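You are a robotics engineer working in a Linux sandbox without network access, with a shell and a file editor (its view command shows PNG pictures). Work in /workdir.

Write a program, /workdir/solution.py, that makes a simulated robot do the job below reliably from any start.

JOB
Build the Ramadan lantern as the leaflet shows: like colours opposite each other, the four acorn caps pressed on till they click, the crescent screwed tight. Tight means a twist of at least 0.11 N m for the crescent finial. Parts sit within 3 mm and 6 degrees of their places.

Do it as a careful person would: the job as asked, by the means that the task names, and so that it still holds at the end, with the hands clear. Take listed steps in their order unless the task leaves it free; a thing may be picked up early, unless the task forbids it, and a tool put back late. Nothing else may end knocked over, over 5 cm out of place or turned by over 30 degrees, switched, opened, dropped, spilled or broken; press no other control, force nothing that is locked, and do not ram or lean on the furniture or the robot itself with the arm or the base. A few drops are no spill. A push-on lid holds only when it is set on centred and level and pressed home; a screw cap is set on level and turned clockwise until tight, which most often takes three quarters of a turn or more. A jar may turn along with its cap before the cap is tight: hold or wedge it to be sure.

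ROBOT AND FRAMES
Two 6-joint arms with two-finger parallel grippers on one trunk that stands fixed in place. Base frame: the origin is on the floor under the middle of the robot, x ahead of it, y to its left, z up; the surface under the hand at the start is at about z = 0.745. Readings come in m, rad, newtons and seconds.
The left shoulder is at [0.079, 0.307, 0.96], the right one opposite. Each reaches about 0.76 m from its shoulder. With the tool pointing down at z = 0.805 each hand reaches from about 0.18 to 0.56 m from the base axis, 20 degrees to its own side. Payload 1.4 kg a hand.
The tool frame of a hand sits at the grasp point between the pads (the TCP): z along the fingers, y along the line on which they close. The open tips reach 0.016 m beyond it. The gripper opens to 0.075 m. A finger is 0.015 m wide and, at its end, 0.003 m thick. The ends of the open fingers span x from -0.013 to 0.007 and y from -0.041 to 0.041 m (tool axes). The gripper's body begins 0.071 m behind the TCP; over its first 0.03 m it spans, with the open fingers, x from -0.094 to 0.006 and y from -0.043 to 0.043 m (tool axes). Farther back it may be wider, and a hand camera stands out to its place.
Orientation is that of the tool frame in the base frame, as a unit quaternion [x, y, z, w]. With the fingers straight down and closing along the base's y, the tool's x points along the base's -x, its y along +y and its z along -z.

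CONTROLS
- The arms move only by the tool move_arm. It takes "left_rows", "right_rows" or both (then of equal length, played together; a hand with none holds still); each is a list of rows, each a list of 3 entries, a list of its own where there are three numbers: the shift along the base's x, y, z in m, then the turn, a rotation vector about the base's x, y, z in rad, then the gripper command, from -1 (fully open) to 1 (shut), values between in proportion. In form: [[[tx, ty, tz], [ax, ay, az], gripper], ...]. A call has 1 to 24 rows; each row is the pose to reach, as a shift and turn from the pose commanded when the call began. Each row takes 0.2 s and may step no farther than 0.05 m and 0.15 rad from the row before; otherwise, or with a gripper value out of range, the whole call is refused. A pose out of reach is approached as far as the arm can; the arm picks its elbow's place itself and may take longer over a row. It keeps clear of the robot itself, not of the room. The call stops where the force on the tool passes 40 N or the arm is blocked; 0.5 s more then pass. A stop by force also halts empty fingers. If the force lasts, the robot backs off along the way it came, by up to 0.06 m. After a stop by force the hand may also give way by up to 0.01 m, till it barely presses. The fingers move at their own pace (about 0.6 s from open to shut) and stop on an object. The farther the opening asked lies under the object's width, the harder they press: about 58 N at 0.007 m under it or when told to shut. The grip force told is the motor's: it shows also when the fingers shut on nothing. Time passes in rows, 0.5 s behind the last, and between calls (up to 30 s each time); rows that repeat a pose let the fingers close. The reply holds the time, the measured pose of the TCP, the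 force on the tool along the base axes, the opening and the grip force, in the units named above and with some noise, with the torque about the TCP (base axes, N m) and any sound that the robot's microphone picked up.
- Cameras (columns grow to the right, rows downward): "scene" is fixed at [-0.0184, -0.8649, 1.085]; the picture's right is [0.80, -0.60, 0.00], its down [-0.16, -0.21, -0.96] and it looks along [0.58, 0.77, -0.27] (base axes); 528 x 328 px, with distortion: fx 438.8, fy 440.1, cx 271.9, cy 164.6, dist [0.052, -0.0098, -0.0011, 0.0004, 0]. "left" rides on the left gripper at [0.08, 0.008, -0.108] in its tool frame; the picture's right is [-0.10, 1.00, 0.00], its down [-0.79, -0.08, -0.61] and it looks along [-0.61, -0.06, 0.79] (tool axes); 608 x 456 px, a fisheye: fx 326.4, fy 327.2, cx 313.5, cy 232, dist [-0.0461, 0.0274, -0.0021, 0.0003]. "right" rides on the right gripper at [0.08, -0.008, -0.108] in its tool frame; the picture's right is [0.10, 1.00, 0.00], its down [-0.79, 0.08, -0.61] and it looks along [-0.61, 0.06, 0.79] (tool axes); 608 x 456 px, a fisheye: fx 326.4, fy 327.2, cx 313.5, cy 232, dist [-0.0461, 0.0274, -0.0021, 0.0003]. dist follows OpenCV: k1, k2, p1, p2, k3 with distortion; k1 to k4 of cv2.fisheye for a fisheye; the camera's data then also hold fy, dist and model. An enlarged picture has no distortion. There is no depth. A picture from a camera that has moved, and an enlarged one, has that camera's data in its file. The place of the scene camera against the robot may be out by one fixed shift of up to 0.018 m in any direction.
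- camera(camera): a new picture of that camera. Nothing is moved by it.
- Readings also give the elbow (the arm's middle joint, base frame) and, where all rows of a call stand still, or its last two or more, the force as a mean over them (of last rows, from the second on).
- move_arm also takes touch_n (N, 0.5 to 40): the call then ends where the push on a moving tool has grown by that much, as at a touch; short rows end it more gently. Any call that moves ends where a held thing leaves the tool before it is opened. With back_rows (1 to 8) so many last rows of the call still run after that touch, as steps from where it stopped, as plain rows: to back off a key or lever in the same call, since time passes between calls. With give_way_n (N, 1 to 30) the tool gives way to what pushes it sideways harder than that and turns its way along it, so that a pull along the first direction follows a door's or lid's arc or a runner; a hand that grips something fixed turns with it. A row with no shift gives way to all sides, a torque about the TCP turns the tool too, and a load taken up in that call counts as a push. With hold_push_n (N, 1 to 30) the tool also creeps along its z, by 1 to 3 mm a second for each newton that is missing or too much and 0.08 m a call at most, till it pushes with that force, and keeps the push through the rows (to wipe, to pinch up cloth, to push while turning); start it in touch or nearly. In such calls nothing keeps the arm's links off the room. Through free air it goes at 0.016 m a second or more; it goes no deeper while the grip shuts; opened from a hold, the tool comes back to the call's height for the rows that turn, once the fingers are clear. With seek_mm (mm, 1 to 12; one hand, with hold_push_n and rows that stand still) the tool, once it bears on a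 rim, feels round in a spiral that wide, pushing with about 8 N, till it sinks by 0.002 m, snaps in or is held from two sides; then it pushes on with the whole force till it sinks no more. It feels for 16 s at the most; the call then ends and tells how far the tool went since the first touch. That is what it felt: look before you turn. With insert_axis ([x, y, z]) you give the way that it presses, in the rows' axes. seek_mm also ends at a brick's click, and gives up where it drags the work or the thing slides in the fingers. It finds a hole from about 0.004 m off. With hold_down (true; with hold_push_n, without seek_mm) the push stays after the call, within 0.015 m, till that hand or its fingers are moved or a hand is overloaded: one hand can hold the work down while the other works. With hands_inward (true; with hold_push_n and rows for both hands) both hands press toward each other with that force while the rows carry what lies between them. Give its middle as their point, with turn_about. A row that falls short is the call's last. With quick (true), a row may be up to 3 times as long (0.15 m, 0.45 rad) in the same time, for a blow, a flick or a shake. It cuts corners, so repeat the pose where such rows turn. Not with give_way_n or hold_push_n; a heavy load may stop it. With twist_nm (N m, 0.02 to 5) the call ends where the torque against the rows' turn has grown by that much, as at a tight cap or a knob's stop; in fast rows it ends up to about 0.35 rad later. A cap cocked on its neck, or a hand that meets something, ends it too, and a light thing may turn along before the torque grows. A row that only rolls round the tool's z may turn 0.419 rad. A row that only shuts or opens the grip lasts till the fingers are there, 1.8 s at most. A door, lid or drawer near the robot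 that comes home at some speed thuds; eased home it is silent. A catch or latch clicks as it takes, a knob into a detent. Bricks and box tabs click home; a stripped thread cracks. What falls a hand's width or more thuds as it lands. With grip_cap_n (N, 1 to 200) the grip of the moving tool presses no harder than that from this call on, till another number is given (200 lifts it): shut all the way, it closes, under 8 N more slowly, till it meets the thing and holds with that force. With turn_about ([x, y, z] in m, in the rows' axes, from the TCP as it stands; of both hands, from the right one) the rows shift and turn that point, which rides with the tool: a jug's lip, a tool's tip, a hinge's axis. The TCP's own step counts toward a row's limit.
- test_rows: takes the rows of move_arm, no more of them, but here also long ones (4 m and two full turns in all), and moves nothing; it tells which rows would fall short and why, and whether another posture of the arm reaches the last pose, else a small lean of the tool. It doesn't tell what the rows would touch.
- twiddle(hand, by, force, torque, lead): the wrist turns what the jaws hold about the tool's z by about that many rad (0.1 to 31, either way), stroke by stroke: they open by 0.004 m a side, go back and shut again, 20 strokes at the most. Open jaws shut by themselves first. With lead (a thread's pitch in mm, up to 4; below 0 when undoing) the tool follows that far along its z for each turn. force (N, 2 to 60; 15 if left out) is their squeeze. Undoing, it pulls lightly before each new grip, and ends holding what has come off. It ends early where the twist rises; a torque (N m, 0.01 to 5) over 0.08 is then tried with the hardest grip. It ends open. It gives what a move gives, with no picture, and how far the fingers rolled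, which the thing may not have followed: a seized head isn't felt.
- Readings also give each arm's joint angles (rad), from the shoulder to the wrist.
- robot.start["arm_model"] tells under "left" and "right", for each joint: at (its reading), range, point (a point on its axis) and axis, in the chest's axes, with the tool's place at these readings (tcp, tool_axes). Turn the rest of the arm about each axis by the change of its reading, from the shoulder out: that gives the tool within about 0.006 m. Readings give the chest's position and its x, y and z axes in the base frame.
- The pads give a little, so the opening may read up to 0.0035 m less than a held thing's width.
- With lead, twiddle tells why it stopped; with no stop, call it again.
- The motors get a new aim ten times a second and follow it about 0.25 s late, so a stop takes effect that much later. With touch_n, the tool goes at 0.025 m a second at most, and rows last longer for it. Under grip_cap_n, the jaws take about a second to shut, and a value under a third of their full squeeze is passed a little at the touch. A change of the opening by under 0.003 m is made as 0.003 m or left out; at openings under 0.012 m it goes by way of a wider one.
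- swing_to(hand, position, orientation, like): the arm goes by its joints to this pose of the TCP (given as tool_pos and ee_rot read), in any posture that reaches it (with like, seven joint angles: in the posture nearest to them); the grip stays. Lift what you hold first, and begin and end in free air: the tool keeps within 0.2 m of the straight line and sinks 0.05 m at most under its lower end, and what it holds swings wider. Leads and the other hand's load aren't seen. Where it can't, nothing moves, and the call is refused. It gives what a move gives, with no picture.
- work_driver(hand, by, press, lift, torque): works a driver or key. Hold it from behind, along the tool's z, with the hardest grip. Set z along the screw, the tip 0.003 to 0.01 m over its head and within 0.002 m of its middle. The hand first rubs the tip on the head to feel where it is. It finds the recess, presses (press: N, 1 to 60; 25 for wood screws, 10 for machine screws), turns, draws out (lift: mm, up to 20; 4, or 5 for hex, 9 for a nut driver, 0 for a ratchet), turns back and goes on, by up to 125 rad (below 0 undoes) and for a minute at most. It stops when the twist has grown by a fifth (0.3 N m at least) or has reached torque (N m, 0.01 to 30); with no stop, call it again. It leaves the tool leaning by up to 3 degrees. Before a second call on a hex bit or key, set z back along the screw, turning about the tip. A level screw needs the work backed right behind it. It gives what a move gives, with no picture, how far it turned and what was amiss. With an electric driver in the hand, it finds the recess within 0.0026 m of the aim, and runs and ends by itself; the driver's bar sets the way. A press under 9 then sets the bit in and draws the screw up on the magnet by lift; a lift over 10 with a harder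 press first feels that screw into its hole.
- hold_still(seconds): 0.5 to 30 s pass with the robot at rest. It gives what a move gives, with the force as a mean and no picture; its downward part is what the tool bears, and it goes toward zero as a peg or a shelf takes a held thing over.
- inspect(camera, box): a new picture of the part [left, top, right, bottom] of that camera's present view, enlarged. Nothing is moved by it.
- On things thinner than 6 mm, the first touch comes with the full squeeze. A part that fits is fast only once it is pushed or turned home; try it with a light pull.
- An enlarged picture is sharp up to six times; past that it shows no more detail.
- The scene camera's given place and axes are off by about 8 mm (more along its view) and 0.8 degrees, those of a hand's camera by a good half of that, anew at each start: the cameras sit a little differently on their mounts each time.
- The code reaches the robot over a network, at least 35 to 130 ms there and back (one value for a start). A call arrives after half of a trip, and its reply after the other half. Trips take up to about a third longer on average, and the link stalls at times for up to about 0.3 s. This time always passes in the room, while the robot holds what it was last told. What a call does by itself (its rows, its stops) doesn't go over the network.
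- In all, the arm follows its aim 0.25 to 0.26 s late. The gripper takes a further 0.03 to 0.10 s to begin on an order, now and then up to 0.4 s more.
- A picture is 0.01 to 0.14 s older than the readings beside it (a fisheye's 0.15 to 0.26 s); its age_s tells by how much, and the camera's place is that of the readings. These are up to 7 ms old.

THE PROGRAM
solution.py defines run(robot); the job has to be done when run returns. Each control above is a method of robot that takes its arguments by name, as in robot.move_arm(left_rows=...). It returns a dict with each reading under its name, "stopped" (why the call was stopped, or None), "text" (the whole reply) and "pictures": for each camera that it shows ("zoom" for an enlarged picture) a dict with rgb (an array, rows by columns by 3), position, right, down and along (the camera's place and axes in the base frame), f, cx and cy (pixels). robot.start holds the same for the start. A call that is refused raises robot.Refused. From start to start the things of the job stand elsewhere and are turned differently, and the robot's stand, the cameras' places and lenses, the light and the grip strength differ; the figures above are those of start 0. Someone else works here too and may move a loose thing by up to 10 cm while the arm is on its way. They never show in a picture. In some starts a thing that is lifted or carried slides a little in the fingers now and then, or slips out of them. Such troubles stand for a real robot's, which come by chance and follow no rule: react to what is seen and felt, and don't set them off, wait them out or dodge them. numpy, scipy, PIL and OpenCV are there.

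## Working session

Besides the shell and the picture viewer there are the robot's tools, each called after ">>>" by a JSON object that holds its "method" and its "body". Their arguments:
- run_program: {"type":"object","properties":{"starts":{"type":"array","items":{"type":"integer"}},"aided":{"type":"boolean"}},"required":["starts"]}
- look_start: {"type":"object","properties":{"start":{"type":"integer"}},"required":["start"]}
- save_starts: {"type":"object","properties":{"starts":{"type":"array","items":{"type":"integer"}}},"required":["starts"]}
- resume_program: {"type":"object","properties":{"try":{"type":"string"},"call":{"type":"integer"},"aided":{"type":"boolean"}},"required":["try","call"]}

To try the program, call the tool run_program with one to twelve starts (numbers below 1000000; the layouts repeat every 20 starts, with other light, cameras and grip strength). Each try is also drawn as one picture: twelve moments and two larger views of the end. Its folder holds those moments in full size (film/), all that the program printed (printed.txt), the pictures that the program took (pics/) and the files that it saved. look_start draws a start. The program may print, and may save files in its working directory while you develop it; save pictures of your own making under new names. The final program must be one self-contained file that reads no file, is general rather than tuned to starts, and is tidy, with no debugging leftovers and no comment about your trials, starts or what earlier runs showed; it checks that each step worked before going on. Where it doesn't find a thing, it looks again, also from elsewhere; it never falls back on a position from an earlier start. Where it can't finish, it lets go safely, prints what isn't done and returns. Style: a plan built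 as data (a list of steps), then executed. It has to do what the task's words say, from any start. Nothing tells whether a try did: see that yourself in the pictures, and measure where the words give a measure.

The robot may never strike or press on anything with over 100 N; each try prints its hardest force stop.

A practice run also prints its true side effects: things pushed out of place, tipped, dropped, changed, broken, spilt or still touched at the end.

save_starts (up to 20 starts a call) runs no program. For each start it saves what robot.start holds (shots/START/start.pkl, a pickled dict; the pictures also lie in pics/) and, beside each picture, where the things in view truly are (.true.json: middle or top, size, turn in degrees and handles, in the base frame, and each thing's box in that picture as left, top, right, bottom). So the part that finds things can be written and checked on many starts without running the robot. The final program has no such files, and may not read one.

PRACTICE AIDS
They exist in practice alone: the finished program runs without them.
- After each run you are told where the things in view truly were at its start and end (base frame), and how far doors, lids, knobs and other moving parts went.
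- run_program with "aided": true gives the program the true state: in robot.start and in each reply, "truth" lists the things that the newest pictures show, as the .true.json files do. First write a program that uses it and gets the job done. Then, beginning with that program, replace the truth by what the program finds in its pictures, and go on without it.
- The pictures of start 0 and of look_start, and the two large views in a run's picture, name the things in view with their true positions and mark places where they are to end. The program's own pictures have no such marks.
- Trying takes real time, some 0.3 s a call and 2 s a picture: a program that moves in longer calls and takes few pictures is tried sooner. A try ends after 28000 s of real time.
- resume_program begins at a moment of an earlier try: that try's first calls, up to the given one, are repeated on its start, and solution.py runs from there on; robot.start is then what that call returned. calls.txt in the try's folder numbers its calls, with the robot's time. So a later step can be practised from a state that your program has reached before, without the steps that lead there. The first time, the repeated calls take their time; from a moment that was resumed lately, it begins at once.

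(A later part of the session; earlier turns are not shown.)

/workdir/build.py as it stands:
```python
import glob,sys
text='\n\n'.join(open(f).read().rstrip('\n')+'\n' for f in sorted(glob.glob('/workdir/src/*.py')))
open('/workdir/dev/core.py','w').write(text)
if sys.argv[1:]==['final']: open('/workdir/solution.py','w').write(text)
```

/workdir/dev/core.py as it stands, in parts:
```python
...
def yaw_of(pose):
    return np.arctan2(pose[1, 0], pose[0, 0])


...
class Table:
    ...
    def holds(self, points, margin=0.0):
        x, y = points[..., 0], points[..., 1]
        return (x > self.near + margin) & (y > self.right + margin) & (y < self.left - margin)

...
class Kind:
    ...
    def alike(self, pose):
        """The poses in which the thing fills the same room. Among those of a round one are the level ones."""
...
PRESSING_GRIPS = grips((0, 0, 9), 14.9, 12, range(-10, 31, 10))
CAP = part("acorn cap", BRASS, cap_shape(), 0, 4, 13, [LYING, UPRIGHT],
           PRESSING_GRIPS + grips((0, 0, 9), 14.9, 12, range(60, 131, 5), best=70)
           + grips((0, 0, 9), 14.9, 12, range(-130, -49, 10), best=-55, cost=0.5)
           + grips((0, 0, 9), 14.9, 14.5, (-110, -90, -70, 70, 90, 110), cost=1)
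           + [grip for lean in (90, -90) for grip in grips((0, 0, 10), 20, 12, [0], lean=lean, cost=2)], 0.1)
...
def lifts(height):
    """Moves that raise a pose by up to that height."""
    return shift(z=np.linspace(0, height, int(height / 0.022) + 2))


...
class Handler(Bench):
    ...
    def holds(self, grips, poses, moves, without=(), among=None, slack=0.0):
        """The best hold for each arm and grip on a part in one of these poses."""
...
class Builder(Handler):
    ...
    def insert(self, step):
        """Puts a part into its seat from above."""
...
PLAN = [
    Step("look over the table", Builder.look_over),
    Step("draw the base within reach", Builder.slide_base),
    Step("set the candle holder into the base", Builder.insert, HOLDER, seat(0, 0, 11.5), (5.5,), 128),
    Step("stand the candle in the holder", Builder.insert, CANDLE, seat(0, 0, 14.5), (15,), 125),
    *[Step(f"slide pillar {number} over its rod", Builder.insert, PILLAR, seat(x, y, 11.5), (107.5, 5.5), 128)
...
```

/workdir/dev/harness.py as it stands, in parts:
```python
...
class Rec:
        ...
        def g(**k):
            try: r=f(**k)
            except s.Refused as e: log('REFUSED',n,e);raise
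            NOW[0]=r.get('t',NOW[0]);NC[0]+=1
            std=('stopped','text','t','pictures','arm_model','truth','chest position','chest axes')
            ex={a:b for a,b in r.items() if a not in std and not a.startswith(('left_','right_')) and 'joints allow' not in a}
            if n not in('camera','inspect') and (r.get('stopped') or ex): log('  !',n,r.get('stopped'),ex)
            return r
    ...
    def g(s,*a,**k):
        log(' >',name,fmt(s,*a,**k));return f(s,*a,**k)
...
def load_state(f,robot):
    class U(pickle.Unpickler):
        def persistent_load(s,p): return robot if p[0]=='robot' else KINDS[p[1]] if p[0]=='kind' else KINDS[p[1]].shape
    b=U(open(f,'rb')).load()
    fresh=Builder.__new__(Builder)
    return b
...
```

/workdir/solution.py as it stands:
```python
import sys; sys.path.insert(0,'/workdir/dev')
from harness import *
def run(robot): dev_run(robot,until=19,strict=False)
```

```bash
cd /workdir && cat src/60_room.py && cat dev/harness.py dev/res.py dev/fresh.py dev/ed.py dev/lg
```

```text
# ---------------------------------------------------------------------------- keeping clear

FAR = 30 * MM
WRIST_RADIUS = 48 * MM
FOREARM = Shape().slab(rectangle(-110, 50, -50, 50), -50, 330)
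ARM_STAND = Shape().slab(ring(70, 12), -70, 50).slab(rectangle(-60, 85, -300, 300), -220, -65)


class Obstacles:
    """What a moving hand has to keep clear of: the table top, the room beside the table, and the given bodies."""

    def __init__(self, table, bodies):
        self.table = table
        self.clouds = [apply(pose, shape.skin) for shape, pose in bodies]
        self.lows = np.array([cloud.min(0) for cloud in self.clouds]).reshape(-1, 3)
        self.highs = np.array([cloud.max(0) for cloud in self.clouds]).reshape(-1, 3)

    def within(self, low, high):
        near = np.flatnonzero(((self.highs > low) & (self.lows < high)).all(1))
        points = np.vstack([np.zeros((0, 3))] + [self.clouds[index] for index in near])
        return points[((points > low) & (points < high)).all(1)]

    def headroom(self, body, tool):
        corners = apply(tool, body.corners)
        return (corners[:, 2] - self.table.floor(corners)).min()

    def clearance(self, body, tool):
        """The least distance, up to FAR, of a body in the tool's frame from all but the table top."""
        corners = apply(tool, body.corners)
        least = min(FAR, self.table.left + 0.015 - corners[:, 1].max(), corners[:, 1].min() - self.table.right + 0.015)
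        points = apply(inverse(tool), self.within(corners.min(0) - FAR, corners.max(0) + FAR))
        for planes, ends in body.blocks if len(points) else ():
            near = points[((points > ends.min(0) - least) & (points < ends.max(0) + least)).all(1)]
            if len(near):
                least = min(least, (near @ planes[:, :3].T + planes[:, 3]).max(1).min())
        return least

    def arm_clearance(self, arm, joints):
        """The same for the wrist and the forearm."""
        elbow, pitch, wrist = arm.model.frames(joints)[2:5, :3, 3]
        centres = np.array([wrist, pitch, 0.7 * pitch + 0.3 * elbow])
        least = min(FAR + WRIST_RADIUS, self.table.left + 0.015 - centres[:, 1].max(), centres[:, 1].min() - self.table.right + 0.015)
        points = self.within(centres.min(0) - FAR - WRIST_RADIUS, centres.max(0) + FAR + WRIST_RADIUS)
        if len(points):
            least = min(least, np.linalg.norm(points[:, None] - centres, axis=2).min())
        return least - WRIST_RADIUS

    def room(self, arm, body, joints):
        """The least distance of the whole hand and forearm from anything."""
        tool = arm.model.frames(joints)[-1]
        return min(self.clearance(body, tool), self.headroom(body, tool), self.arm_clearance(arm, joints))


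def rise(arm, joints, height):
    """Postures that lift the tool by that height, drawing it back where the arm would not reach."""
    tool = arm.model.tool(joints)
    inward = unit(arm.shoulder[:2, 3] - tool[:2, 3])
    heights = np.arange(0.02, height + 0.001, 0.02)
    backs = np.arange(0, 0.2, 0.01)[:, None]
    postures = arm.model.joints(shift(backs * inward[0], backs * inward[1], heights) @ tool) if len(heights) else np.zeros((1, 0, 6))
    first = (postures[..., 2] > min(0.65, joints[2])).argmax(0)
    return np.vstack([joints, postures[first, np.arange(len(heights))].clip(JOINT_LOW + 0.02, JOINT_HIGH - 0.02)])


def find_way(arm, body, goal, obstacles):
    """Postures that lead to the goal posture, over or round whatever is in between; None if there is no way."""
    ups, downs = rise(arm, arm.goal, 0.22), rise(arm, goal, 0.22)
    ends = [obstacles.room(arm, body, joints) for joints in (arm.goal, goal)]
    random = np.random.default_rng(0)
    heights = sorted(itertools.product((0, 2, 4, 6, 8, 11), repeat=2), key=sum)
    for trial in range(len(heights) + 400):
        up, down = heights[trial] if trial < len(heights) else random.integers(0, 8, 2)
        via = np.zeros((0, 6))
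        if trial >= len(heights):
            via = (ups[up] + downs[down]) / 2 + random.normal(size=(1, 6)) * min(0.6, trial / 400)
        way = np.vstack([ups[:up + 1], via.clip(JOINT_LOW + 0.1, JOINT_HIGH - 0.1), downs[down::-1]])
        if not joint_room(way[1:]).min() > -0.01:
            continue
        lengths = np.r_[0, np.cumsum(np.linalg.norm(np.diff(way, axis=0) * [0.45, 0.45, 0.35, 0.25, 0.2, 0.12], axis=1))]
        marks = np.linspace(0, lengths[-1], int(lengths[-1] / 0.015) + 2)
        samples = np.stack([np.interp(marks, lengths, way[:, j]) for j in range(6)], 1)
        growth = 0.1 if trial < len(heights) else 0.05
        needed = np.minimum(np.minimum(ends[0] + growth * marks, ends[1] + growth * marks[::-1]) - 4 * MM, 24 * MM)
        if all(obstacles.room(arm, body, samples[i]) > needed[i] for i in random.permutation(len(marks))):
            return way[1:]
    return None


@dataclass(eq=False)
class Hold:
    """One way to have a part in the hand at a place."""
    cost: float
    arm: Arm
    grip: Grip
    pose: np.ndarray

    @property
    def tool(self):
        return self.pose @ self.grip.pose


def lifts(height):
    """Moves that raise a pose by up to that height."""
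    return shift(z=np.linspace(0, height, int(height / 0.022) + 2))


def best_hold(arm, grip, poses, moves, obstacles, slack=0.0):
    """The easiest hold on a part in any of these poses that allows all the moves; None if there is none."""
    tools = moves[:, None] @ poses @ grip.pose
    postures = solve_joints(inverse(arm.model.stand) @ tools) - arm.model.errors[0]
    rooms = joint_room(postures).min(0) + 15 * slack
    costs = 0.05 / rooms.clip(0.01) + 0.2 * postures[0, :, 4] ** 2 + 3 * np.abs(tools[0, :, 2, 1])
    best = None
    for index in sorted(np.flatnonzero((rooms > 0.06) & (tools[0, :, 2, 2] < 0.3)), key=costs.__getitem__):
        if best and costs[index] + 0.3 > best.cost:
            break
        fingers = palm = FAR
        for tool, joints in zip(tools[:, index], postures[:, index]):
            fingers = min(fingers, obstacles.headroom(grip.fingers, tool) * 3 + 2 * MM + slack)
            palm = min(palm, obstacles.headroom(PALM, tool))
            if fingers > 0.7 * MM and palm > 4 * MM:
                fingers = min(fingers, obstacles.clearance(grip.fingers, tool) + slack)
                palm = min(palm, obstacles.clearance(PALM, tool) + slack, obstacles.arm_clearance(arm, joints) + slack)
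            if fingers < 0.7 * MM or palm < 4 * MM:
                break
        else:
            cost = costs[index] + 1.5 * MM / fingers + 7 * MM / palm
            if not best or cost < best.cost:
                best = Hold(cost, arm, grip, poses[index])
    return best


def best_pair(takes, gives):
    """The cheapest two holds with the same arm and grip, as (cost, take, give)."""
    pairs = [(take.cost + give.cost + take.grip.cost, take, give) for take in takes for give in gives
             if take.arm is give.arm and take.grip is give.grip]
    return min(pairs, key=lambda pair: pair[0], default=(np.inf, None, None))
"""dev harness: logs, overlays, state pickles for resume"""
import sys; sys.path.insert(0,'/workdir/dev')
from dv import *
import core, os, traceback
LOG=None;NOW=[0.0];CALLS=[]
def log(*a):
    global LOG
    if LOG is None: LOG=open('log.txt','a')
    print('%6.1f'%NOW[0],*a,file=LOG,flush=True)
class Rec:
    def __init__(s,r): s._r=r;s.start=r.start;s.Refused=r.Refused;NOW[0]=r.start.get('t',0)
    def __getattr__(s,n):
        f=getattr(s._r,n)
        def g(**k):
            try: r=f(**k)
            except s.Refused as e: log('REFUSED',n,e);raise
            NOW[0]=r.get('t',NOW[0]);NC[0]+=1
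            std=('stopped','text','t','pictures','arm_model','truth','chest position','chest axes')
            ex={a:b for a,b in r.items() if a not in std and not a.startswith(('left_','right_')) and 'joints allow' not in a}
            if n not in('camera','inspect') and (r.get('stopped') or ex): log('  !',n,r.get('stopped'),ex)
            return r
        return g
def mmdeg(d): return np.round(np.r_[d[:3]*1e3,np.degrees(d[3:])],1).tolist()
NF=[0];FITS=[]
_fit=core.fit_shape
def name_of(shape):
    for k in (BASE,)+LARGEST_FIRST:
        if k.shape is shape or (len(k.shape.creases)==len(shape.creases) and len(k.shape.blocks)==len(shape.blocks)): return k.name.split()[-1]
    return 'lantern'
def note_fit(who,f,picture,shape,guess,others,extra=''):
    d=difference(f.pose,guess)
    if who=='check_hold': T=inverse(picture.tool);d=difference(T@f.pose,T@guess)
    log('   fit%03d'%NF[0],who,name_of(shape),'q%.2f n%d s%.1f'%(f.quality,f.count,f.surprise),mmdeg(d),extra)
    os.makedirs('fits',exist_ok=True)
    cv2.imwrite('fits/%03d.jpg'%NF[0],label(draw(picture,[(shape,f.pose)],others=others),'%d %s %s %.2f'%(NF[0],who,name_of(shape),f.quality))[...,::-1])
def fit_logged(picture,shape,guess,root,others=(),colour=None,tries=3):
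    f=_fit(picture,shape,guess,root,others,colour,tries);FITS.append((f,picture,shape,guess,others));del FITS[:-14]
    if sys._getframe(1).f_code.co_name=='watch_hold':
        NF[0]+=1;note_fit('watch',f,picture,shape,guess,others,'own %s'%mmdeg(difference(inverse(guess)@f.pose,np.eye(4))));keep('watch',picture,shape,guess,root,others,colour)
    return f
core.fit_shape=fit_logged
_lk=core.likeliest
def lk(picture,shape,guess,roots,others=(),colour=None):
    f=_lk(picture,shape,guess,roots,others,colour);who=sys._getframe(1).f_code.co_name;NF[0]+=1
    near,far=FITS[-len(roots)][0],FITS[-1][0]
    note_fit(who,f,picture,shape,guess,others,('FAR near%.2f'%near.quality) if f is not near else 'far%+.2f'%(far.quality-near.quality))
    keep(who,picture,shape,guess,roots,others,colour)
    return f
core.likeliest=lk
def keep(who,p,*rest):
    os.makedirs('fits',exist_ok=True)
    P(open('fits/%03d.pkl'%NF[0],'wb')).dump((who,NC[0],{k:v for k,v in p.shot.items() if k!='rgb'},p.tool,p.camera,p.wood,p.gripper)+rest)
def load_fit(run,n):
    who,nc,shot,tool,camera,wood,gripper,*rest=load_state(f'/workdir/runs/{run}/fits/{n:03d}.pkl',None)
    p=Picture.__new__(Picture);p.shot,p.tool,p.camera,p.wood,p.gripper=shot,tool,camera,wood,gripper
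    for f in glob.glob(f'/workdir/runs/{run}/pics/*.json'):
        j=json.load(open(f))
        if np.allclose(j.get('position',[9]*3),shot['position'],atol=2e-4) and abs(j['cx']-shot['cx'])<.2 and abs(j['f']-shot['f'])<.2: p.rgb=cv2.imread(f[:-5]+'.png')[...,::-1].copy();break
    return (who,p,*rest)
_ex=Bench.examine
def ex(s,arm,kind,pose,others):
    del FITS[:]
    try: return _ex(s,arm,kind,pose,others)
    finally:
        if FITS: f,p,sh,g,o=max(FITS,key=lambda e:e[0].merit());NF[0]+=1;note_fit('examine',f,p,sh,pose,o);keep('examine',p,kind,pose,o)
Bench.examine=ex
NC=[0]
_play=Arm.play
def play(s,commands,**o):
    r=_play(s,commands,**o);R=s.reply
    CALLS.append((NOW[0],s.name,s.command,s.joints,s.lag,R[s.name+'_ft_force'],R[s.name+'_moment'],s.width))
    who=[sys._getframe(i).f_code.co_name for i in (1,2,3,4,5)]
    if 'travel' not in who:
        w=[x for x in who if x not in('shake_through','glide','follow')][0]
        sw=strain_for(s.joints,UP,s.weight_at);wt=s.weight-(sw@(s.joints-s.goal+s.lag-USUAL_LAG))/(sw@sw)
        log('     %-11s n%-2d off'%(w,len(commands)),mmdeg(difference(s.tool,s.aim)),'z %.1f'%(s.tool[2,3]*1e3-745),'F',R[s.name+'_ft_force'],'w %.1f'%(s.width*1e3),'W %.2f'%wt if s.weight and w=='settle' else '')
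    return r
Arm.play=play
def wrap(cls,name,fmt):
    f=getattr(cls,name)
    def g(s,*a,**k):
        log(' >',name,fmt(s,*a,**k));return f(s,*a,**k)
    setattr(cls,name,g)
def tl(T): return 'tilt %.0f head %.0f'%(np.degrees(np.arctan2(-T[2,0],-T[2,2])),np.degrees(np.arctan2(-T[0,1],T[1,1])))
wrap(Handler,'put_down',lambda s,arm,p:f'{p[0][:3,3]}')
wrap(Builder,'drag',lambda s,t,p:f'{t.arm.name} {t.pose[:2,3]} {np.degrees(yaw_of(t.pose)):.0f} -> {drawn(t.pose,p)[0][:2,3]} {np.degrees(yaw_of(drawn(t.pose,p)[0])):.0f}')
_ts=Bench.take_stock;NS=[0]
def ts(s,survey):
    NS[0]+=1;P(open('survey%d.pkl'%NS[0],'wb')).dump(([(p.shot,p.joints,p.strain,p.wood,p.tool,p.camera) for p in survey.pictures],s.lantern,s.built))
    _ts(s,survey);log(' stock',s.lantern[:2,3],[(t.kind.name.split()[-1],*np.round(t.middle[:2]*1e3).astype(int).tolist())+(('lying',) if t.pose[2,2]<.9 and t.kind not in (CAP,CRESCENT) else ()) for t in s.loose])
Bench.take_stock=ts
KINDS={k.name:k for k in (BASE,LEAFLET)+LARGEST_FIRST}
class P(pickle.Pickler):
    def persistent_id(s,o):
        if isinstance(o,Rec): return ('robot',)
        if isinstance(o,Kind): return ('kind',o.name)
        if isinstance(o,Shape):
            for n,k in KINDS.items():
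                if k.shape is o: return ('shape',n)
def load_state(f,robot):
    class U(pickle.Unpickler):
        def persistent_load(s,p): return robot if p[0]=='robot' else KINDS[p[1]] if p[0]=='kind' else KINDS[p[1]].shape
    b=U(open(f,'rb')).load()
    fresh=Builder.__new__(Builder)
    return b
core.print=lambda *a:(log('SAID',*a),print(*a))
_carry=Handler.carry
def carry(s,arm,*a):
    r=_carry(s,arm,*a);log(' > carry',tl(arm.aim),'room %.2f'%joint_room(arm.goal));return r
Handler.carry=carry
wrap(Handler,'grasp',lambda s,th,d,take:f'{th.kind.name} {take.arm.name} at {th.middle} {tl(take.tool)} cost {take.cost:.2f}')
def dev_run(robot,resume=None,until=99,strict=True,hook=None):
    robot=Rec(robot);first=0
    if resume:
        b=load_state('/workdir/runs/'+resume,robot);first=int(resume[-6:-4])
        for a in b.arms: a.note(robot.start)
    else: b=Builder(robot)
    if hook: hook(b)
    try:
        for i,step in list(enumerate(PLAN))[first:until]:
            P(open('state%02d.pkl'%i,'wb')).dump(b);log('STEP',i,step.text);t0=time.process_time()
            if strict: step.action(b,step)
            else: b.carry_out(step)
        i+=1;P(open('state%02d.pkl'%i,'wb')).dump(b);log('STEP',i,'end');print('done')
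    except Trouble as e:
        log('TROUBLE',e);print('step',i,step.text,':',e)
    finally: pickle.dump(CALLS,open('calls.pkl','wb'))
    return b
def load_pics(run,n=1):
    L,lantern,built=load_state(f'/workdir/runs/{run}/survey{n}.pkl',None);out=[]
    for shot,joints,strain,wood,tool,camera in L:
        p=Picture.__new__(Picture);p.shot,p.joints,p.strain,p.wood,p.tool,p.camera=shot,joints,strain,wood,tool,camera;p.rgb=np.asarray(shot['rgb']);p.gripper=gripper_shape(NARROW_GAP,camera=False);out.append(p)
    return out,lantern,built
"""res.py RUN STEP [UNTIL] [loose] -> writes solution.py that resumes, prints call no."""
import sys,subprocess
run,step=sys.argv[1],int(sys.argv[2]);until=int(sys.argv[3]) if len(sys.argv)>3 else 99
subprocess.run(['python3','/workdir/build.py'])
open('/workdir/solution.py','w').write(f"import sys; sys.path.insert(0,'/workdir/dev')\nfrom harness import *\ndef run(robot): dev_run(robot,resume='{run}/state{step:02d}.pkl',until={until},strict={len(sys.argv)<5})\n")
subprocess.run(['python3','/workdir/dev/at.py',run,str(step)])
"""fresh.py UNTIL [loose]"""
import sys,subprocess
subprocess.run(['python3','/workdir/build.py'])
open('/workdir/solution.py','w').write(f"import sys; sys.path.insert(0,'/workdir/dev')\nfrom harness import *\ndef run(robot): dev_run(robot,until={sys.argv[1]},strict={len(sys.argv)<3})\n")
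def sub(f,a,b,n=1):
    f='/workdir/'+f;s=open(f).read(); assert a in s,(f,a); open(f,'w').write(s.replace(a,b,n))
def span(f,a,b,new):
    f='/workdir/'+f;s=open(f).read(); i=s.index(a); j=s.index(b,i) if b else len(s); open(f,'w').write(s[:i]+new+s[j:])
#!/bin/bash
# lg RUN [grep -v pattern] : compact log
cut -c1-400 /workdir/runs/$1/log.txt | sed 's/  */ /g; s/, /,/g; s/\.0\([],]\)/\1/g; s/ F \[[^]]*\]//' | grep -Ev "${2:-settle|set_gap|withdraw}"
```

```bash
cd /workdir && dev/lg 023_start0 "settle|set_gap|withdraw|reach_down" | awk '/STEP 13/{f=1} f' | head -70; echo ------; dev/lg 023_start14 "settle|set_gap|withdraw|reach_down" | awk '/STEP 13/{f=1} f' | head -45
```

```text
 890.5 STEP 13 press acorn cap 1 onto its rod
 902.8 fit121 examine cap q0.83 n159 s0.6 [-1.3,0.4,0.1,-1.1,0.9,6.4] 
 902.8 > grasp acorn cap right at [ 0.344 -0.399 0.758] tilt -19 head -134 cost 0.63
 907.6 fit122 grasp cap q0.73 n136 s1.2 [0.8,-0.5,-0.5,-0,0.2,0] far+0.00
 917.8 fit123 check_hold cap q0.63 n137 s3.1 [1,-0.7,-0.9,0,0.6,-0.1] far+0.03
 925.5 > carry tilt 71 head 62 room 0.27
 925.5 fit124 check_hold cap q0.66 n138 s1.8 [0.4,-0.1,-0.8,-0,0,0] far+0.02
 925.5 fit125 sight_lantern lantern q0.68 n677 s1.6 [-0.6,-0,0.5,-0.1,-0,0] far+0.00
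 930.0 fit126 check_hold cap q0.59 n138 s0.4 [-0,0,0,0,-0.2,-0] far+0.00
 930.0 fit127 sight_lantern lantern q0.66 n951 s0.9 [0.3,-0.1,0.2,-0.1,-0,-0.1] far+0.00
 941.8 feel_down n9 off [-0.2,-0.4,-2.6,-0.7,0.4,-0.5] z 128.4 w 13.3 
 943.4 release n5 off [0.4,0.5,1.6,0,-0.3,-0.2] z 130.0 w 13.3 
 949.4 fit128 examine cap q0.87 n97 s2.0 [1.1,-3.2,0.2,0.8,-1.9,0.2] far+0.04
 949.4 fit129 examine cap q0.91 n97 s1.3 [0.9,-3.8,0.9,3.4,-3,0.7] 
 949.4 > grasp acorn cap left at [ 0.336 -0.079 0.87 ] tilt -1 head -165 cost 0.76
 959.5 fit130 grasp cap q0.72 n79 s2.2 [0.9,1.9,-1.4,-1,0.9,-0.7] far-0.12
 974.4 fit131 check_hold cap q0.63 n40 s1.6 [-2.1,-0.7,3,1.6,1.4,-0] FAR near0.50
 976.8 > carry tilt 1 head -133 room 0.37
 976.8 fit132 check_hold cap q0.59 n50 s1.2 [0.2,-0,-0.4,0.2,0.3,0] far+0.04
 976.8 fit133 sight_lantern lantern q0.66 n948 s2.0 [1.2,-0.9,-0.4,-0.1,-0.1,-0.4] far+0.01
 981.4 fit134 check_hold cap q0.59 n50 s0.4 [0.1,-0,-0,0.1,0.1,-0] far+0.02
 981.4 fit135 sight_lantern lantern q0.63 n950 s1.7 [-0.7,-0.2,-0.3,-0.1,-0.2,0] far+0.00
 987.9 feel_down n9 off [0.4,0.8,-3.3,0,0.3,0.3] z 135.6 w 13.3 
 989.9 press_on n7 off [-0.8,-1.4,-2.9,-0.1,0.3,-0.1] z 132.7 w 13.3 
 991.7 ! move_arm None {'heard': 'snap'}
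 991.7 press_on n6 off [-0.9,-2.2,-3.7,-0.4,0.4,-0.1] z 131.9 w 13.3 
 993.6 press_on n6 off [-0.4,-3.1,-2.3,-0.7,0.5,-0.2] z 133.3 w 13.3 
 995.4 press_on n6 off [-1.1,-4.8,-1.7,-1,0.6,-0.2] z 133.8 w 13.3 
1000.4 press_on n22 off [0.8,4.3,-2.5,0.9,-0.1,0.3] z 131.3 w 13.3 
1002.2 release n6 off [0.1,-0.5,0,-0.1,-0.1,-0.2] z 131.3 w 13.3 
1005.2 SAID While trying to press acorn cap 1 onto its rod: the acorn cap does not click
1009.7 fit136 examine cap q0.71 n113 s1.8 [1.3,-0.5,1.6,1.4,2.3,-0.1] far+0.02
1009.7 fit137 examine cap q0.73 n113 s1.2 [1.8,-0.7,0.7,3,7,-0.1] 
1009.7 > grasp acorn cap left at [0.391 0.023 0.866] tilt 2 head -142 cost 0.92
1015.2 fit138 grasp cap q0.79 n78 s0.9 [-0.5,0.6,-0.1,-0.1,-0.6,0] far+0.01
1027.7 fit139 check_hold cap q0.75 n43 s1.2 [0.7,-0,-1,-1.6,1.7,0.1] FAR near0.58
1034.9 > carry tilt 2 head 47 room 0.36
1034.9 fit140 check_hold cap q0.62 n58 s3.1 [-6.6,-1.2,5.3,-0.4,-13.7,-0.4] FAR near0.49
1034.9 fit141 sight_lantern lantern q0.26 n672 s1.7 [-1.5,1.1,-0.2,-0,-0.1,-0.1] far+0.03
1034.9 SAID While trying to press acorn cap 1 onto its rod: the lantern is not where it was
1037.4 relax n2 off [-2.8,-1.9,-1.1,-0.2,0.5,-0.3] z 136.3 w 12.9 
1042.0 ! move_arm None {'heard': 'pop'}
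1083.4 > carry tilt -12 head 61 room 0.44
1083.4 fit142 check_hold cap q0.71 n57 s1.3 [-1.6,-0.2,2.9,-0.8,-3.4,-0.1] FAR near0.54
1083.4 fit143 sight_lantern lantern q0.65 n633 s2.1 [1.6,7.4,-0.4,-0.2,0,-2.8] FAR near0.25
1088.0 fit144 check_hold cap q0.71 n64 s1.3 [-2.4,0,3.8,0.4,-4.5,0.1] FAR near0.64
1088.0 fit145 sight_lantern lantern q0.68 n641 s1.2 [0.6,0.6,0,-0.1,0,0.3] far+0.00
1100.0 feel_down n9 off [-0.5,4.1,-4.5,0.9,0.3,0.2] z 146.0 w 12.5 
1102.0 press_on n7 off [-1.3,-0.8,-0.6,0.2,0.1,-0.3] z 145.3 w 12.5 
1103.8 press_on n6 off [-1,-0.1,-1,0.3,-0.1,-0.4] z 145.0 w 12.5 
1105.5 press_on n6 off [2.4,4.9,-5.3,1.6,-0.6,-0] z 140.7 w 12.9 
1107.3 press_on n6 off [1.2,4.9,-5.9,2.2,-0.5,-0.3] z 140.0 w 12.9 
1112.3 press_on n22 off [-2.5,-0.8,-1.4,0.2,0.6,0.2] z 138.6 w 12.9 
1113.9 release n5 off [-0.2,1.1,0.4,-0.2,0.4,0.2] z 138.9 w 12.9 
1116.9 SAID While trying to press acorn cap 1 onto its rod: the acorn cap does not click
1121.3 fit146 examine cap q0.80 n113 s3.0 [-0.6,-2,4.9,-0.1,2.8,0.6] far+0.03
1121.3 fit147 examine cap q0.83 n113 s1.4 [-1.3,-1.8,4.9,0.9,6.9,0.8] 
1121.3 > grasp acorn cap left at [0.362 0.042 0.865] tilt 6 head -57 cost 0.76
1126.0 fit148 grasp cap q0.83 n75 s1.4 [-1.2,-0.2,-2.3,0.7,-1.6,-0.5] FAR near0.72
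1138.7 fit149 check_hold cap q0.58 n67 s1.7 [-1.4,-1.2,1.5,0.1,-1.6,-0] FAR near0.48
1141.2 > carry tilt 8 head -91 room 0.41
1141.2 fit150 check_hold cap q0.56 n67 s0.2 [-0,-0,-0.1,-0,0,0] far+0.00
1141.2 fit151 sight_lantern lantern q0.63 n1088 s1.8 [-0.2,-1.2,0.4,-0.1,-0,-0.5] far+0.00
1145.9 fit152 check_hold cap q0.60 n67 s2.1 [-2.7,0.1,6.1,-1,-9.4,0] FAR near0.54
1145.9 fit153 sight_lantern lantern q0.63 n1060 s1.7 [-1.6,-0.4,0.2,-0.1,-0,-0.3] far+0.00
1158.0 feel_down n9 off [-0,0.6,-3.3,0.1,0.4,0.2] z 141.8 w 13.3 
1160.0 press_on n7 off [-1,-2.7,-4.4,-0.4,0.4,-0] z 137.4 w 13.3 
1161.8 press_on n6 off [-1,-3,-4.7,-0.5,0.6,-0.1] z 137.1 w 13.3 
1163.6 press_on n6 off [-0,-5.1,-3.2,-0.8,0.3,-0.2] z 138.6 w 13.3 
1165.3 press_on n6 off [-0.5,-4.1,-3.3,-0.8,0.6,-0.3] z 138.4 w 13.3 
------
 822.6 STEP 13 press acorn cap 1 onto its rod
 832.7 fit114 examine cap q0.87 n113 s1.0 [-12.3,-12.4,-0.9,-0.5,-0.7,151] 
 832.7 > grasp acorn cap right at [ 0.395 -0.231 0.757] tilt -9 head 45 cost 1.03
 837.3 fit115 grasp cap q0.74 n159 s1.8 [1.5,0.4,0.1,-0.8,-0.5,-0.8] far+0.00
 852.8 fit116 check_hold cap q0.72 n128 s2.6 [0.9,-0.2,-1,-0,-0.3,0.1] far+0.01
 857.5 > carry tilt 80 head 80 room 0.44
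 857.5 fit117 check_hold cap q0.71 n133 s2.6 [0.7,-0,-1.1,-0,0.2,0.2] far+0.02
 857.5 fit118 sight_lantern lantern q0.62 n633 s3.3 [1.5,0.8,1.9,-0.2,-0.3,-0.1] FAR near0.49
 862.2 fit119 check_hold cap q0.74 n133 s0.4 [0.1,-0,-0.1,0,0.1,-0.1] far-0.00
 862.2 fit120 sight_lantern lantern q0.64 n806 s2.3 [0.4,-1.1,0.7,-0,-0.2,-0.3] far+0.00
 874.1 feel_down n9 off [1.5,-2.1,-4.5,-0.7,1,-0.7] z 126.0 w 13.4 
 875.9 release n6 off [-0.1,0.5,-0,0,-0,0.2] z 125.9 w 13.4 
 887.3 fit121 examine cap q0.84 n114 s1.3 [-2.1,0.3,-1.3,0.9,-0.4,-0.1] far-0.00
 887.3 fit122 examine cap q0.84 n114 s0.6 [-2.1,0.3,-1.3,1.4,-0.4,-0.2] 
 887.3 > grasp acorn cap left at [0.338 0.003 0.867] tilt 0 head -142 cost 0.65
 892.2 fit123 grasp cap q0.75 n79 s1.2 [0.4,0.9,0.3,0.9,0.1,-0.2] far+0.02
 902.5 fit124 check_hold cap q0.73 n53 s1.1 [-1.1,0.4,1.8,-0.5,5.1,0] FAR near0.63
 908.3 > carry tilt 5 head 20 room 0.36
 908.3 fit125 check_hold cap q0.76 n53 s0.6 [0.1,-0.2,-0,0.9,1.1,-0.1] FAR near0.69
 908.3 fit126 sight_lantern lantern q0.64 n728 s2.1 [-1,-0.4,0.2,0.2,-0.2,0.4] far+0.00
 913.0 fit127 check_hold cap q0.69 n60 s0.8 [-1.2,0,1.5,0.5,-4.4,-0] FAR near0.60
 913.0 fit128 sight_lantern lantern q0.63 n661 s2.2 [-0.5,-1.1,0,0.2,-0.2,-0.1] far+0.01
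 920.1 feel_down n10 off [-0.9,1.2,-1.4,0.6,0.1,-0.2] z 141.1 w 13.4 
 922.1 press_on n7 off [0.1,-0.1,0.1,0.1,-0.1,-0] z 141.3 w 13.4 
 924.0 press_on n6 off [-0.6,0.8,0,0.4,0.1,-0.2] z 141.2 w 13.2 
 925.8 press_on n6 off [-4.3,-1,-8.3,0.8,0.9,-0.5] z 132.8 w 13.2 
 927.6 press_on n6 off [-2.3,-1.4,-5,0.5,0.3,-0.4] z 136.1 w 13.2 
 932.6 press_on n22 off [-3.2,0.1,-4.6,0.4,1.1,-0.3] z 131.5 w 13.2 
 934.4 release n6 off [-0.1,1.2,0.4,0.1,0.1,-0.1] z 131.9 w 13.2 
 937.6 SAID While trying to press acorn cap 1 onto its rod: the acorn cap does not click
 940.5 fit129 examine cap q0.65 n70 s0.9 [1,-0,0.1,-1.4,-0.5,0.1] far+0.02
 940.5 fit130 examine cap q0.67 n69 s0.4 [0.4,-0.9,0.4,-2.9,0.1,0.1] 
 940.5 > grasp acorn cap left at [0.403 0.09 0.861] tilt 0 head 72 cost 1.37
 944.1 fit131 grasp cap q0.58 n54 s2.7 [-8.2,-0.5,1.8,2.6,4.2,-0.5] FAR near0.46
 956.9 SAID While trying to press acorn cap 1 onto its rod: the fingers missed the acorn cap
 957.7 relax n1 off [0.6,-0.3,-0,-0.3,-0.3,-1.4] z 129.8 w 17.9 
1026.1 stock [0.373 0.046] [('cap',395,89),('dome',461,-245),('crescent',515,-311),('cap',561,-331),('cap',415,-309),('cap',259,-331)]
1036.7 fit132 examine cap q0.52 n92 s2.0 [-1.3,-0.9,0.1,-1.1,3.7,1] far+0.01
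1036.7 fit133 examine cap q0.54 n98 s1.5 [2.1,-0.5,3.2,-10,-0.7,2] 
1036.7 > grasp acorn cap left at [0.395 0.089 0.863] tilt -4 head 48 cost 2.53
1042.3 fit134 grasp cap q0.67 n54 s4.3 [4.2,-2.1,-0.2,-2.5,-0.5,0.9] far-0.01
1052.5 fit135 check_hold cap q0.53 n63 s1.6 [-0.1,-0.5,-0.4,0.2,0.1,-0] far+0.05
1059.4 > carry tilt 0 head -130 room 0.35
1059.4 fit136 check_hold cap q0.65 n41 s2.2 [-1.5,0.6,1.1,-2.2,-12.4,-0.4] FAR near0.52
1059.4 fit137 sight_lantern lantern q0.63 n1088 s1.9 [-0.1,1.9,0.2,0.1,0,0.1] far+0.01
```

```bash
cd /workdir && grep -n "def cap_shape" -A22 src/20_shapes.py; grep -n "def crescent_shape" -A26 src/20_shapes.py; grep -n "def dome_shape" -A18 src/20_shapes.py; grep -n "def top_shape" -A18 src/20_shapes.py; grep -n "def fit_shape" -A62 src/30_vision.py
```

```text
208:def cap_shape():
209-    shape = Shape(1.0).turned([(7.05, 0), (7.42, 4), (7.45, 8), (7.3, 11.5), (6.6, 14.5), (5.05, 16.6), (3.7, 18), (0.3, 20)])
210-    return shape.circle(7.05, 0, -1, rim=True).circle(3.7, 0, -1)
211-
212-
213-def dome_shape():
214-    shape = Shape().prism(square(24.75), 0.5, 9).prism(square(29), 9, 11)
215-    shape.turned([(19.5, 11), (23.4, 15.5), (26.2, 21.5), (26.2, 27.5), (24.6, 33.5), (22.1, 39.5), (18.4, 45.5), (9.6, 54.5)])
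216-    shape.turned([(9.6, 54.5), (7.5, 59), (7.5, 65.4)]).slab(square(24), 0, 1)
217-    shape.spacing = 0.8
218-    return shape.circle(7.5, 65.4, rim=True).turned([(2.5, 65.4), (2.5, 72.3), (1.8, 73.2)]).circle(1.8, 73.2, rim=True)
219-
220-
221-def crescent_shape(middle=32.0, outer=15.0, bite=36.5, inner=11.5, thick=2.5):
222-    shape = Shape(1.2).turned([(8.45, 0), (8.45, 10.5), (3.05, 18.4)])
223-    shape.circle(8.45, 0, -1, rim=True).circle(8.45, 10.5, rim=True).circle(3.9, 0, -1)
224-    apart = bite - middle
225-    rise = (outer ** 2 - inner ** 2 + apart ** 2) / (2 * apart)
226-    horn = np.sqrt(outer ** 2 - rise ** 2)
227-    back, hollow = [np.c_[radius * np.sin(angles), centre - radius * np.cos(angles)] for radius, centre, angles in (
228-        (outer, middle, np.linspace(-1, 1, 25) * np.arctan2(horn, -rise)),
229-        (inner, bite, np.linspace(-1, 1, 25) * np.arctan2(horn, apart - rise)))]
230-    moon = Shape(2.0).prism(np.vstack([back, hollow[-2:0:-1]]), -thick, thick, convex=False)
221:def crescent_shape(middle=32.0, outer=15.0, bite=36.5, inner=11.5, thick=2.5):
222-    shape = Shape(1.2).turned([(8.45, 0), (8.45, 10.5), (3.05, 18.4)])
223-    shape.circle(8.45, 0, -1, rim=True).circle(8.45, 10.5, rim=True).circle(3.9, 0, -1)
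224-    apart = bite - middle
225-    rise = (outer ** 2 - inner ** 2 + apart ** 2) / (2 * apart)
226-    horn = np.sqrt(outer ** 2 - rise ** 2)
227-    back, hollow = [np.c_[radius * np.sin(angles), centre - radius * np.cos(angles)] for radius, centre, angles in (
228-        (outer, middle, np.linspace(-1, 1, 25) * np.arctan2(horn, -rise)),
229-        (inner, bite, np.linspace(-1, 1, 25) * np.arctan2(horn, apart - rise)))]
230-    moon = Shape(2.0).prism(np.vstack([back, hollow[-2:0:-1]]), -thick, thick, convex=False)
231-    for i in range(0, 24, 3):
232-        moon.slab(np.vstack([back[i:i + 4], hollow[[i, i + 3]]]), -thick, thick)
233-    return shape.add(moon, turn(X, np.pi / 2))
234-
235-
236-def tray_shape(half_x, half_y):
237-    """The rim of a tray."""
238-    shape = Shape()
239-    for sign in (1, -1):
240-        shape.slab(sign * rectangle(half_x - 9, half_x, -half_y, half_y), 0, 11)
241-        shape.slab(sign * rectangle(-half_x, half_x, half_y - 9, half_y), 0, 11)
242-    return shape
243-
244-
245-def leaflet_shape(half=210.0, height=297.0, lean=28.0):
246-    """The leaflet leans back from its lower edge, which runs along y."""
247-    return Shape(8).add(Shape(8).prism(rectangle(0, 3, -half, half), 0, height), turn(Y, lean * DEG))
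213:def dome_shape():
214-    shape = Shape().prism(square(24.75), 0.5, 9).prism(square(29), 9, 11)
215-    shape.turned([(19.5, 11), (23.4, 15.5), (26.2, 21.5), (26.2, 27.5), (24.6, 33.5), (22.1, 39.5), (18.4, 45.5), (9.6, 54.5)])
216-    shape.turned([(9.6, 54.5), (7.5, 59), (7.5, 65.4)]).slab(square(24), 0, 1)
217-    shape.spacing = 0.8
218-    return shape.circle(7.5, 65.4, rim=True).turned([(2.5, 65.4), (2.5, 72.3), (1.8, 73.2)]).circle(1.8, 73.2, rim=True)
219-
220-
221-def crescent_shape(middle=32.0, outer=15.0, bite=36.5, inner=11.5, thick=2.5):
222-    shape = Shape(1.2).turned([(8.45, 0), (8.45, 10.5), (3.05, 18.4)])
223-    shape.circle(8.45, 0, -1, rim=True).circle(8.45, 10.5, rim=True).circle(3.9, 0, -1)
224-    apart = bite - middle
225-    rise = (outer ** 2 - inner ** 2 + apart ** 2) / (2 * apart)
226-    horn = np.sqrt(outer ** 2 - rise ** 2)
227-    back, hollow = [np.c_[radius * np.sin(angles), centre - radius * np.cos(angles)] for radius, centre, angles in (
228-        (outer, middle, np.linspace(-1, 1, 25) * np.arctan2(horn, -rise)),
229-        (inner, bite, np.linspace(-1, 1, 25) * np.arctan2(horn, apart - rise)))]
230-    moon = Shape(2.0).prism(np.vstack([back, hollow[-2:0:-1]]), -thick, thick, convex=False)
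231-    for i in range(0, 24, 3):
195:def top_shape(half=53.8, thick=3.0, collar=27.9, mouth=25.4):
196-    shape = Shape(2.5).prism(square(half), 0, thick, convex=False).prism(square(collar), thick, 16, convex=False)
197-    shape.outline(square(mouth), 16)
198-    for side in quarter_turns(rectangle(mouth, half, -half, half)):
199-        shape.slab(side, 0, thick)
200-    for wall in quarter_turns(rectangle(mouth, collar, -collar, collar)):
201-        shape.slab(wall, 0, 16)
202-    shape.spacing = 1.0
203-    for centre in square(ROD_OFFSET):
204-        shape.circle(3, thick, centre=centre).circle(3, 0, -1, centre)
205-    return shape
206-
207-
208-def cap_shape():
209-    shape = Shape(1.0).turned([(7.05, 0), (7.42, 4), (7.45, 8), (7.3, 11.5), (6.6, 14.5), (5.05, 16.6), (3.7, 18), (0.3, 20)])
210-    return shape.circle(7.05, 0, -1, rim=True).circle(3.7, 0, -1)
211-
212-
213-def dome_shape():
199:def fit_shape(picture, shape, guess, root, others=(), colour=None, tries=3):
200-    """Fits the shape's edges to the picture; root is the square root of the guess's covariance."""
201-    random = np.random.default_rng(0)
202-    starts = [guess] + [nudged(guess, root @ random.normal(size=6) * 0.7) for _ in range(tries - 1)]
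203-    best = max((fit_once(picture, shape, start, guess, root, others, colour, (1, 0.25, 0, 0), random) for start in starts),
204-               key=Fit.merit)
205-    again = [fit_once(picture, shape, best.pose, guess, root, others, None, (scale, 0, 0), random) for scale in (0.5, 0.2)]
206-    best = max([best] + again, key=Fit.merit)
207-    if colour is not None:
208-        best.quality *= min(1, picture.tinted(shape, best.pose, others, colour) / 0.2)
209-    return best
```

```bash
cd /workdir && cat dev/dry.py && cat > /tmp/c1.py <<'E'
import sys; sys.path.insert(0,'/workdir/dev')
from harness import *
for run in ('023_start0','023_start5','023_start11','023_start14'):
    b=load_state(f'/workdir/runs/{run}/state13.pkl',None)
    print(run,b.lantern[:2,3].round(3),round(np.degrees(yaw_of(b.lantern))))
    side=[g for g in CAP.grips if g not in PRESSING_GRIPS and g.cost<0.49+0.3 and abs(g.pose[2,1])<.5]
    for st in PLAN[13:17]:
        hs=b.holds(side,b.lantern@CAP.alike(st.seat),lifts(0.034))
        tl_=lambda h:np.degrees(np.arctan2(-h.grip.pose[2,0],-h.grip.pose[2,2]))
        print('  ',(b.lantern@st.seat)[:2,3].round(3),{a.name:[(int(round(tl_(h))),round(h.cost,1)) for h in hs if h.arm is a] for a in b.arms})
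E
export OMP_NUM_THREADS=1 OPENBLAS_NUM_THREADS=1; python3 build.py; python3 /tmp/c1.py | sed 's/np.float64//g'
```

```text
"""dry.py RUN... : runs the plan from state01 on an ideal robot with ideal sight (planning logic only)"""
import sys; sys.path.insert(0,'/workdir/dev')
import harness
from harness import *
import core,os
os.makedirs('/tmp/dry',exist_ok=True);os.chdir('/tmp/dry')
B=[None]
def play(s,commands,**o):
    b=B[0];s.command=commands[-1];s.joints=s.goal.copy();s.heard+=' click';NOW[0]+=.2*len(commands)+.6
    if s.push[2]<-.5 and s.push[2]>-3: s.joints=s.model.joints(shift(z=-.0015)@s.aim)
    s.width=s.gap if s.gap>0 else s.held_width
    if o.get('twist_nm'): return 'twist'
Arm.play=play
Arm.take_command=lambda s:None
def look(s,points=None): return Picture(s.lens,s.model,s.joints,s.command-s.joints,s.width)
Arm.look=look
rng=np.random.default_rng(0)
def fit(picture,shape,guess,root,others=(),colour=None,tries=3):
    who=sys._getframe(1).f_code.co_name;q=.8
    if who=='fit_resting': guess=sys._getframe(3).f_locals['pose']
    return Fit(guess,q,spread(.3,.3,.2,.2)**2,100)
core.fit_shape=fit;core.likeliest=harness._lk;Bench.examine=harness._ex
_shut=Handler.shut
def shut(s,arm,grip,kind): arm.held_width=grip.width;_shut(s,arm,grip,kind)
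Handler.shut=shut
V=len(sys.argv)==2
def lg(*a):
    if V and str(a[0]).startswith(' >'): print(*a)
harness.log=lg
for run in sys.argv[1:]:
    b=load_state(f'/workdir/runs/{run}/state01.pkl',None);B[0]=b;[a.__dict__.update(held=None,grip=None,way_out=None) for a in b.arms];out=[];t00=time.time();NOW[0]=0
    for i,step in list(enumerate(PLAN))[1:]:
        t0=time.time()
        try: step.action(b,step)
        except Trouble as e:
            out.append(f'{i}:{e}');pass
            for a in b.arms: a.held=a.way_out=None
            if step.seat is not None and step.action.__name__!='press':
                b.built.append(Thing(step.kind,step.seat))
                for t in b.loose:
                    if t.kind is step.kind: b.loose.remove(t);break
        if V: print(i,step.text,'%.1fs'%(time.time()-t0),'%.0f'%NOW[0])
    print(run,b.lantern[:2,3],'cpu %.0f sim %.0f'%(time.time()-t00,NOW[0]),out,flush=True)
023_start0 [ 0.362 -0.026] 17
   [0.389 0.024] {'right': [], 'left': [(60, (1.2)), (65, (1.2)), (70, (1.2)), (75, (1.2)), (80, (1.6)), (-50, (1.4))]}
   [ 0.412 -0.052] {'right': [(60, (1.4)), (65, (1.4)), (70, (1.4)), (75, (1.4)), (80, (1.5)), (85, (2.0)), (-50, (1.6))], 'left': []}
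   [0.313 0.001] {'right': [(80, (2.6)), (-50, (1.9))], 'left': [(60, (1.1)), (65, (1.3)), (70, (1.2)), (75, (1.2)), (80, (1.6)), (-50, (2.1))]}
   [ 0.336 -0.076] {'right': [(60, (1.2)), (65, (1.4)), (70, (1.4)), (75, (1.4)), (80, (1.5)), (85, (2.2)), (-50, (1.5))], 'left': [(65, (2.6)), (70, (2.1)), (75, (2.0)), (80, (2.3)), (-50, (1.8))]}
023_start5 [ 0.373 -0.01 ] 27
   [0.39  0.044] {'right': [], 'left': [(60, (1.2)), (65, (1.2)), (70, (1.1)), (75, (1.2)), (80, (1.5)), (-50, (1.4))]}
   [ 0.427 -0.027] {'right': [(60, (1.5)), (65, (1.5)), (70, (1.6)), (75, (1.6)), (80, (1.7)), (-50, (1.7))], 'left': []}
   [0.319 0.007] {'right': [(60, (1.9)), (65, (1.8)), (70, (1.4)), (75, (1.3)), (80, (1.9)), (-50, (1.7))], 'left': [(60, (1.3)), (65, (1.3)), (70, (1.2)), (75, (1.2)), (80, (1.5)), (-50, (1.9))]}
   [ 0.356 -0.064] {'right': [(60, (1.1)), (65, (1.4)), (70, (1.3)), (75, (1.2)), (80, (1.4)), (85, (2.1)), (-50, (1.5))], 'left': [(60, (1.8)), (65, (1.7)), (70, (1.5)), (75, (1.6)), (80, (1.7)), (-50, (1.7))]}
023_start11 [0.382 0.077] -45
   [0.439 0.077] {'right': [], 'left': []}
   [0.383 0.02 ] {'right': [(60, (1.1)), (65, (1.2)), (70, (1.1)), (75, (1.1)), (80, (1.2)), (85, (2.0)), (-50, (1.5))], 'left': [(60, (1.5)), (65, (1.5)), (70, (1.6)), (75, (1.5)), (80, (1.7)), (-50, (1.7))]}
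   [0.382 0.133] {'right': [], 'left': [(60, (1.1)), (65, (1.3)), (70, (1.3)), (75, (1.4)), (80, (1.6)), (85, (2.5)), (-50, (1.4))]}
   [0.326 0.076] {'right': [(60, (1.2)), (65, (1.2)), (70, (1.2)), (75, (1.1)), (80, (1.2)), (-50, (1.8))], 'left': [(60, (1.5)), (65, (1.4)), (70, (1.5)), (75, (2.0)), (-50, (1.6))]}
023_start14 [0.373 0.048] 5
   [0.409 0.092] {'right': [], 'left': [(60, (1.3)), (65, (1.3)), (70, (1.4)), (75, (1.4)), (80, (1.5)), (85, (2.5)), (-50, (1.5))]}
   [0.417 0.012] {'right': [(60, (1.3)), (65, (1.3)), (70, (1.3)), (75, (1.3)), (80, (1.3)), (85, (1.6)), (-50, (1.5))], 'left': []}
   [0.329 0.084] {'right': [(75, (1.9)), (80, (2.0)), (-50, (1.7))], 'left': [(60, (1.2)), (65, (1.4)), (70, (1.3)), (75, (1.4)), (80, (1.6)), (85, (2.3)), (-50, (1.8))]}
   [0.337 0.005] {'right': [(60, (1.2)), (65, (1.3)), (70, (1.3)), (75, (1.2)), (80, (1.3)), (85, (1.7)), (-50, (1.8))], 'left': [(60, (2.2)), (65, (2.3)), (70, (2.1)), (75, (1.9)), (80, (2.0)), (-50, (1.4))]}
```

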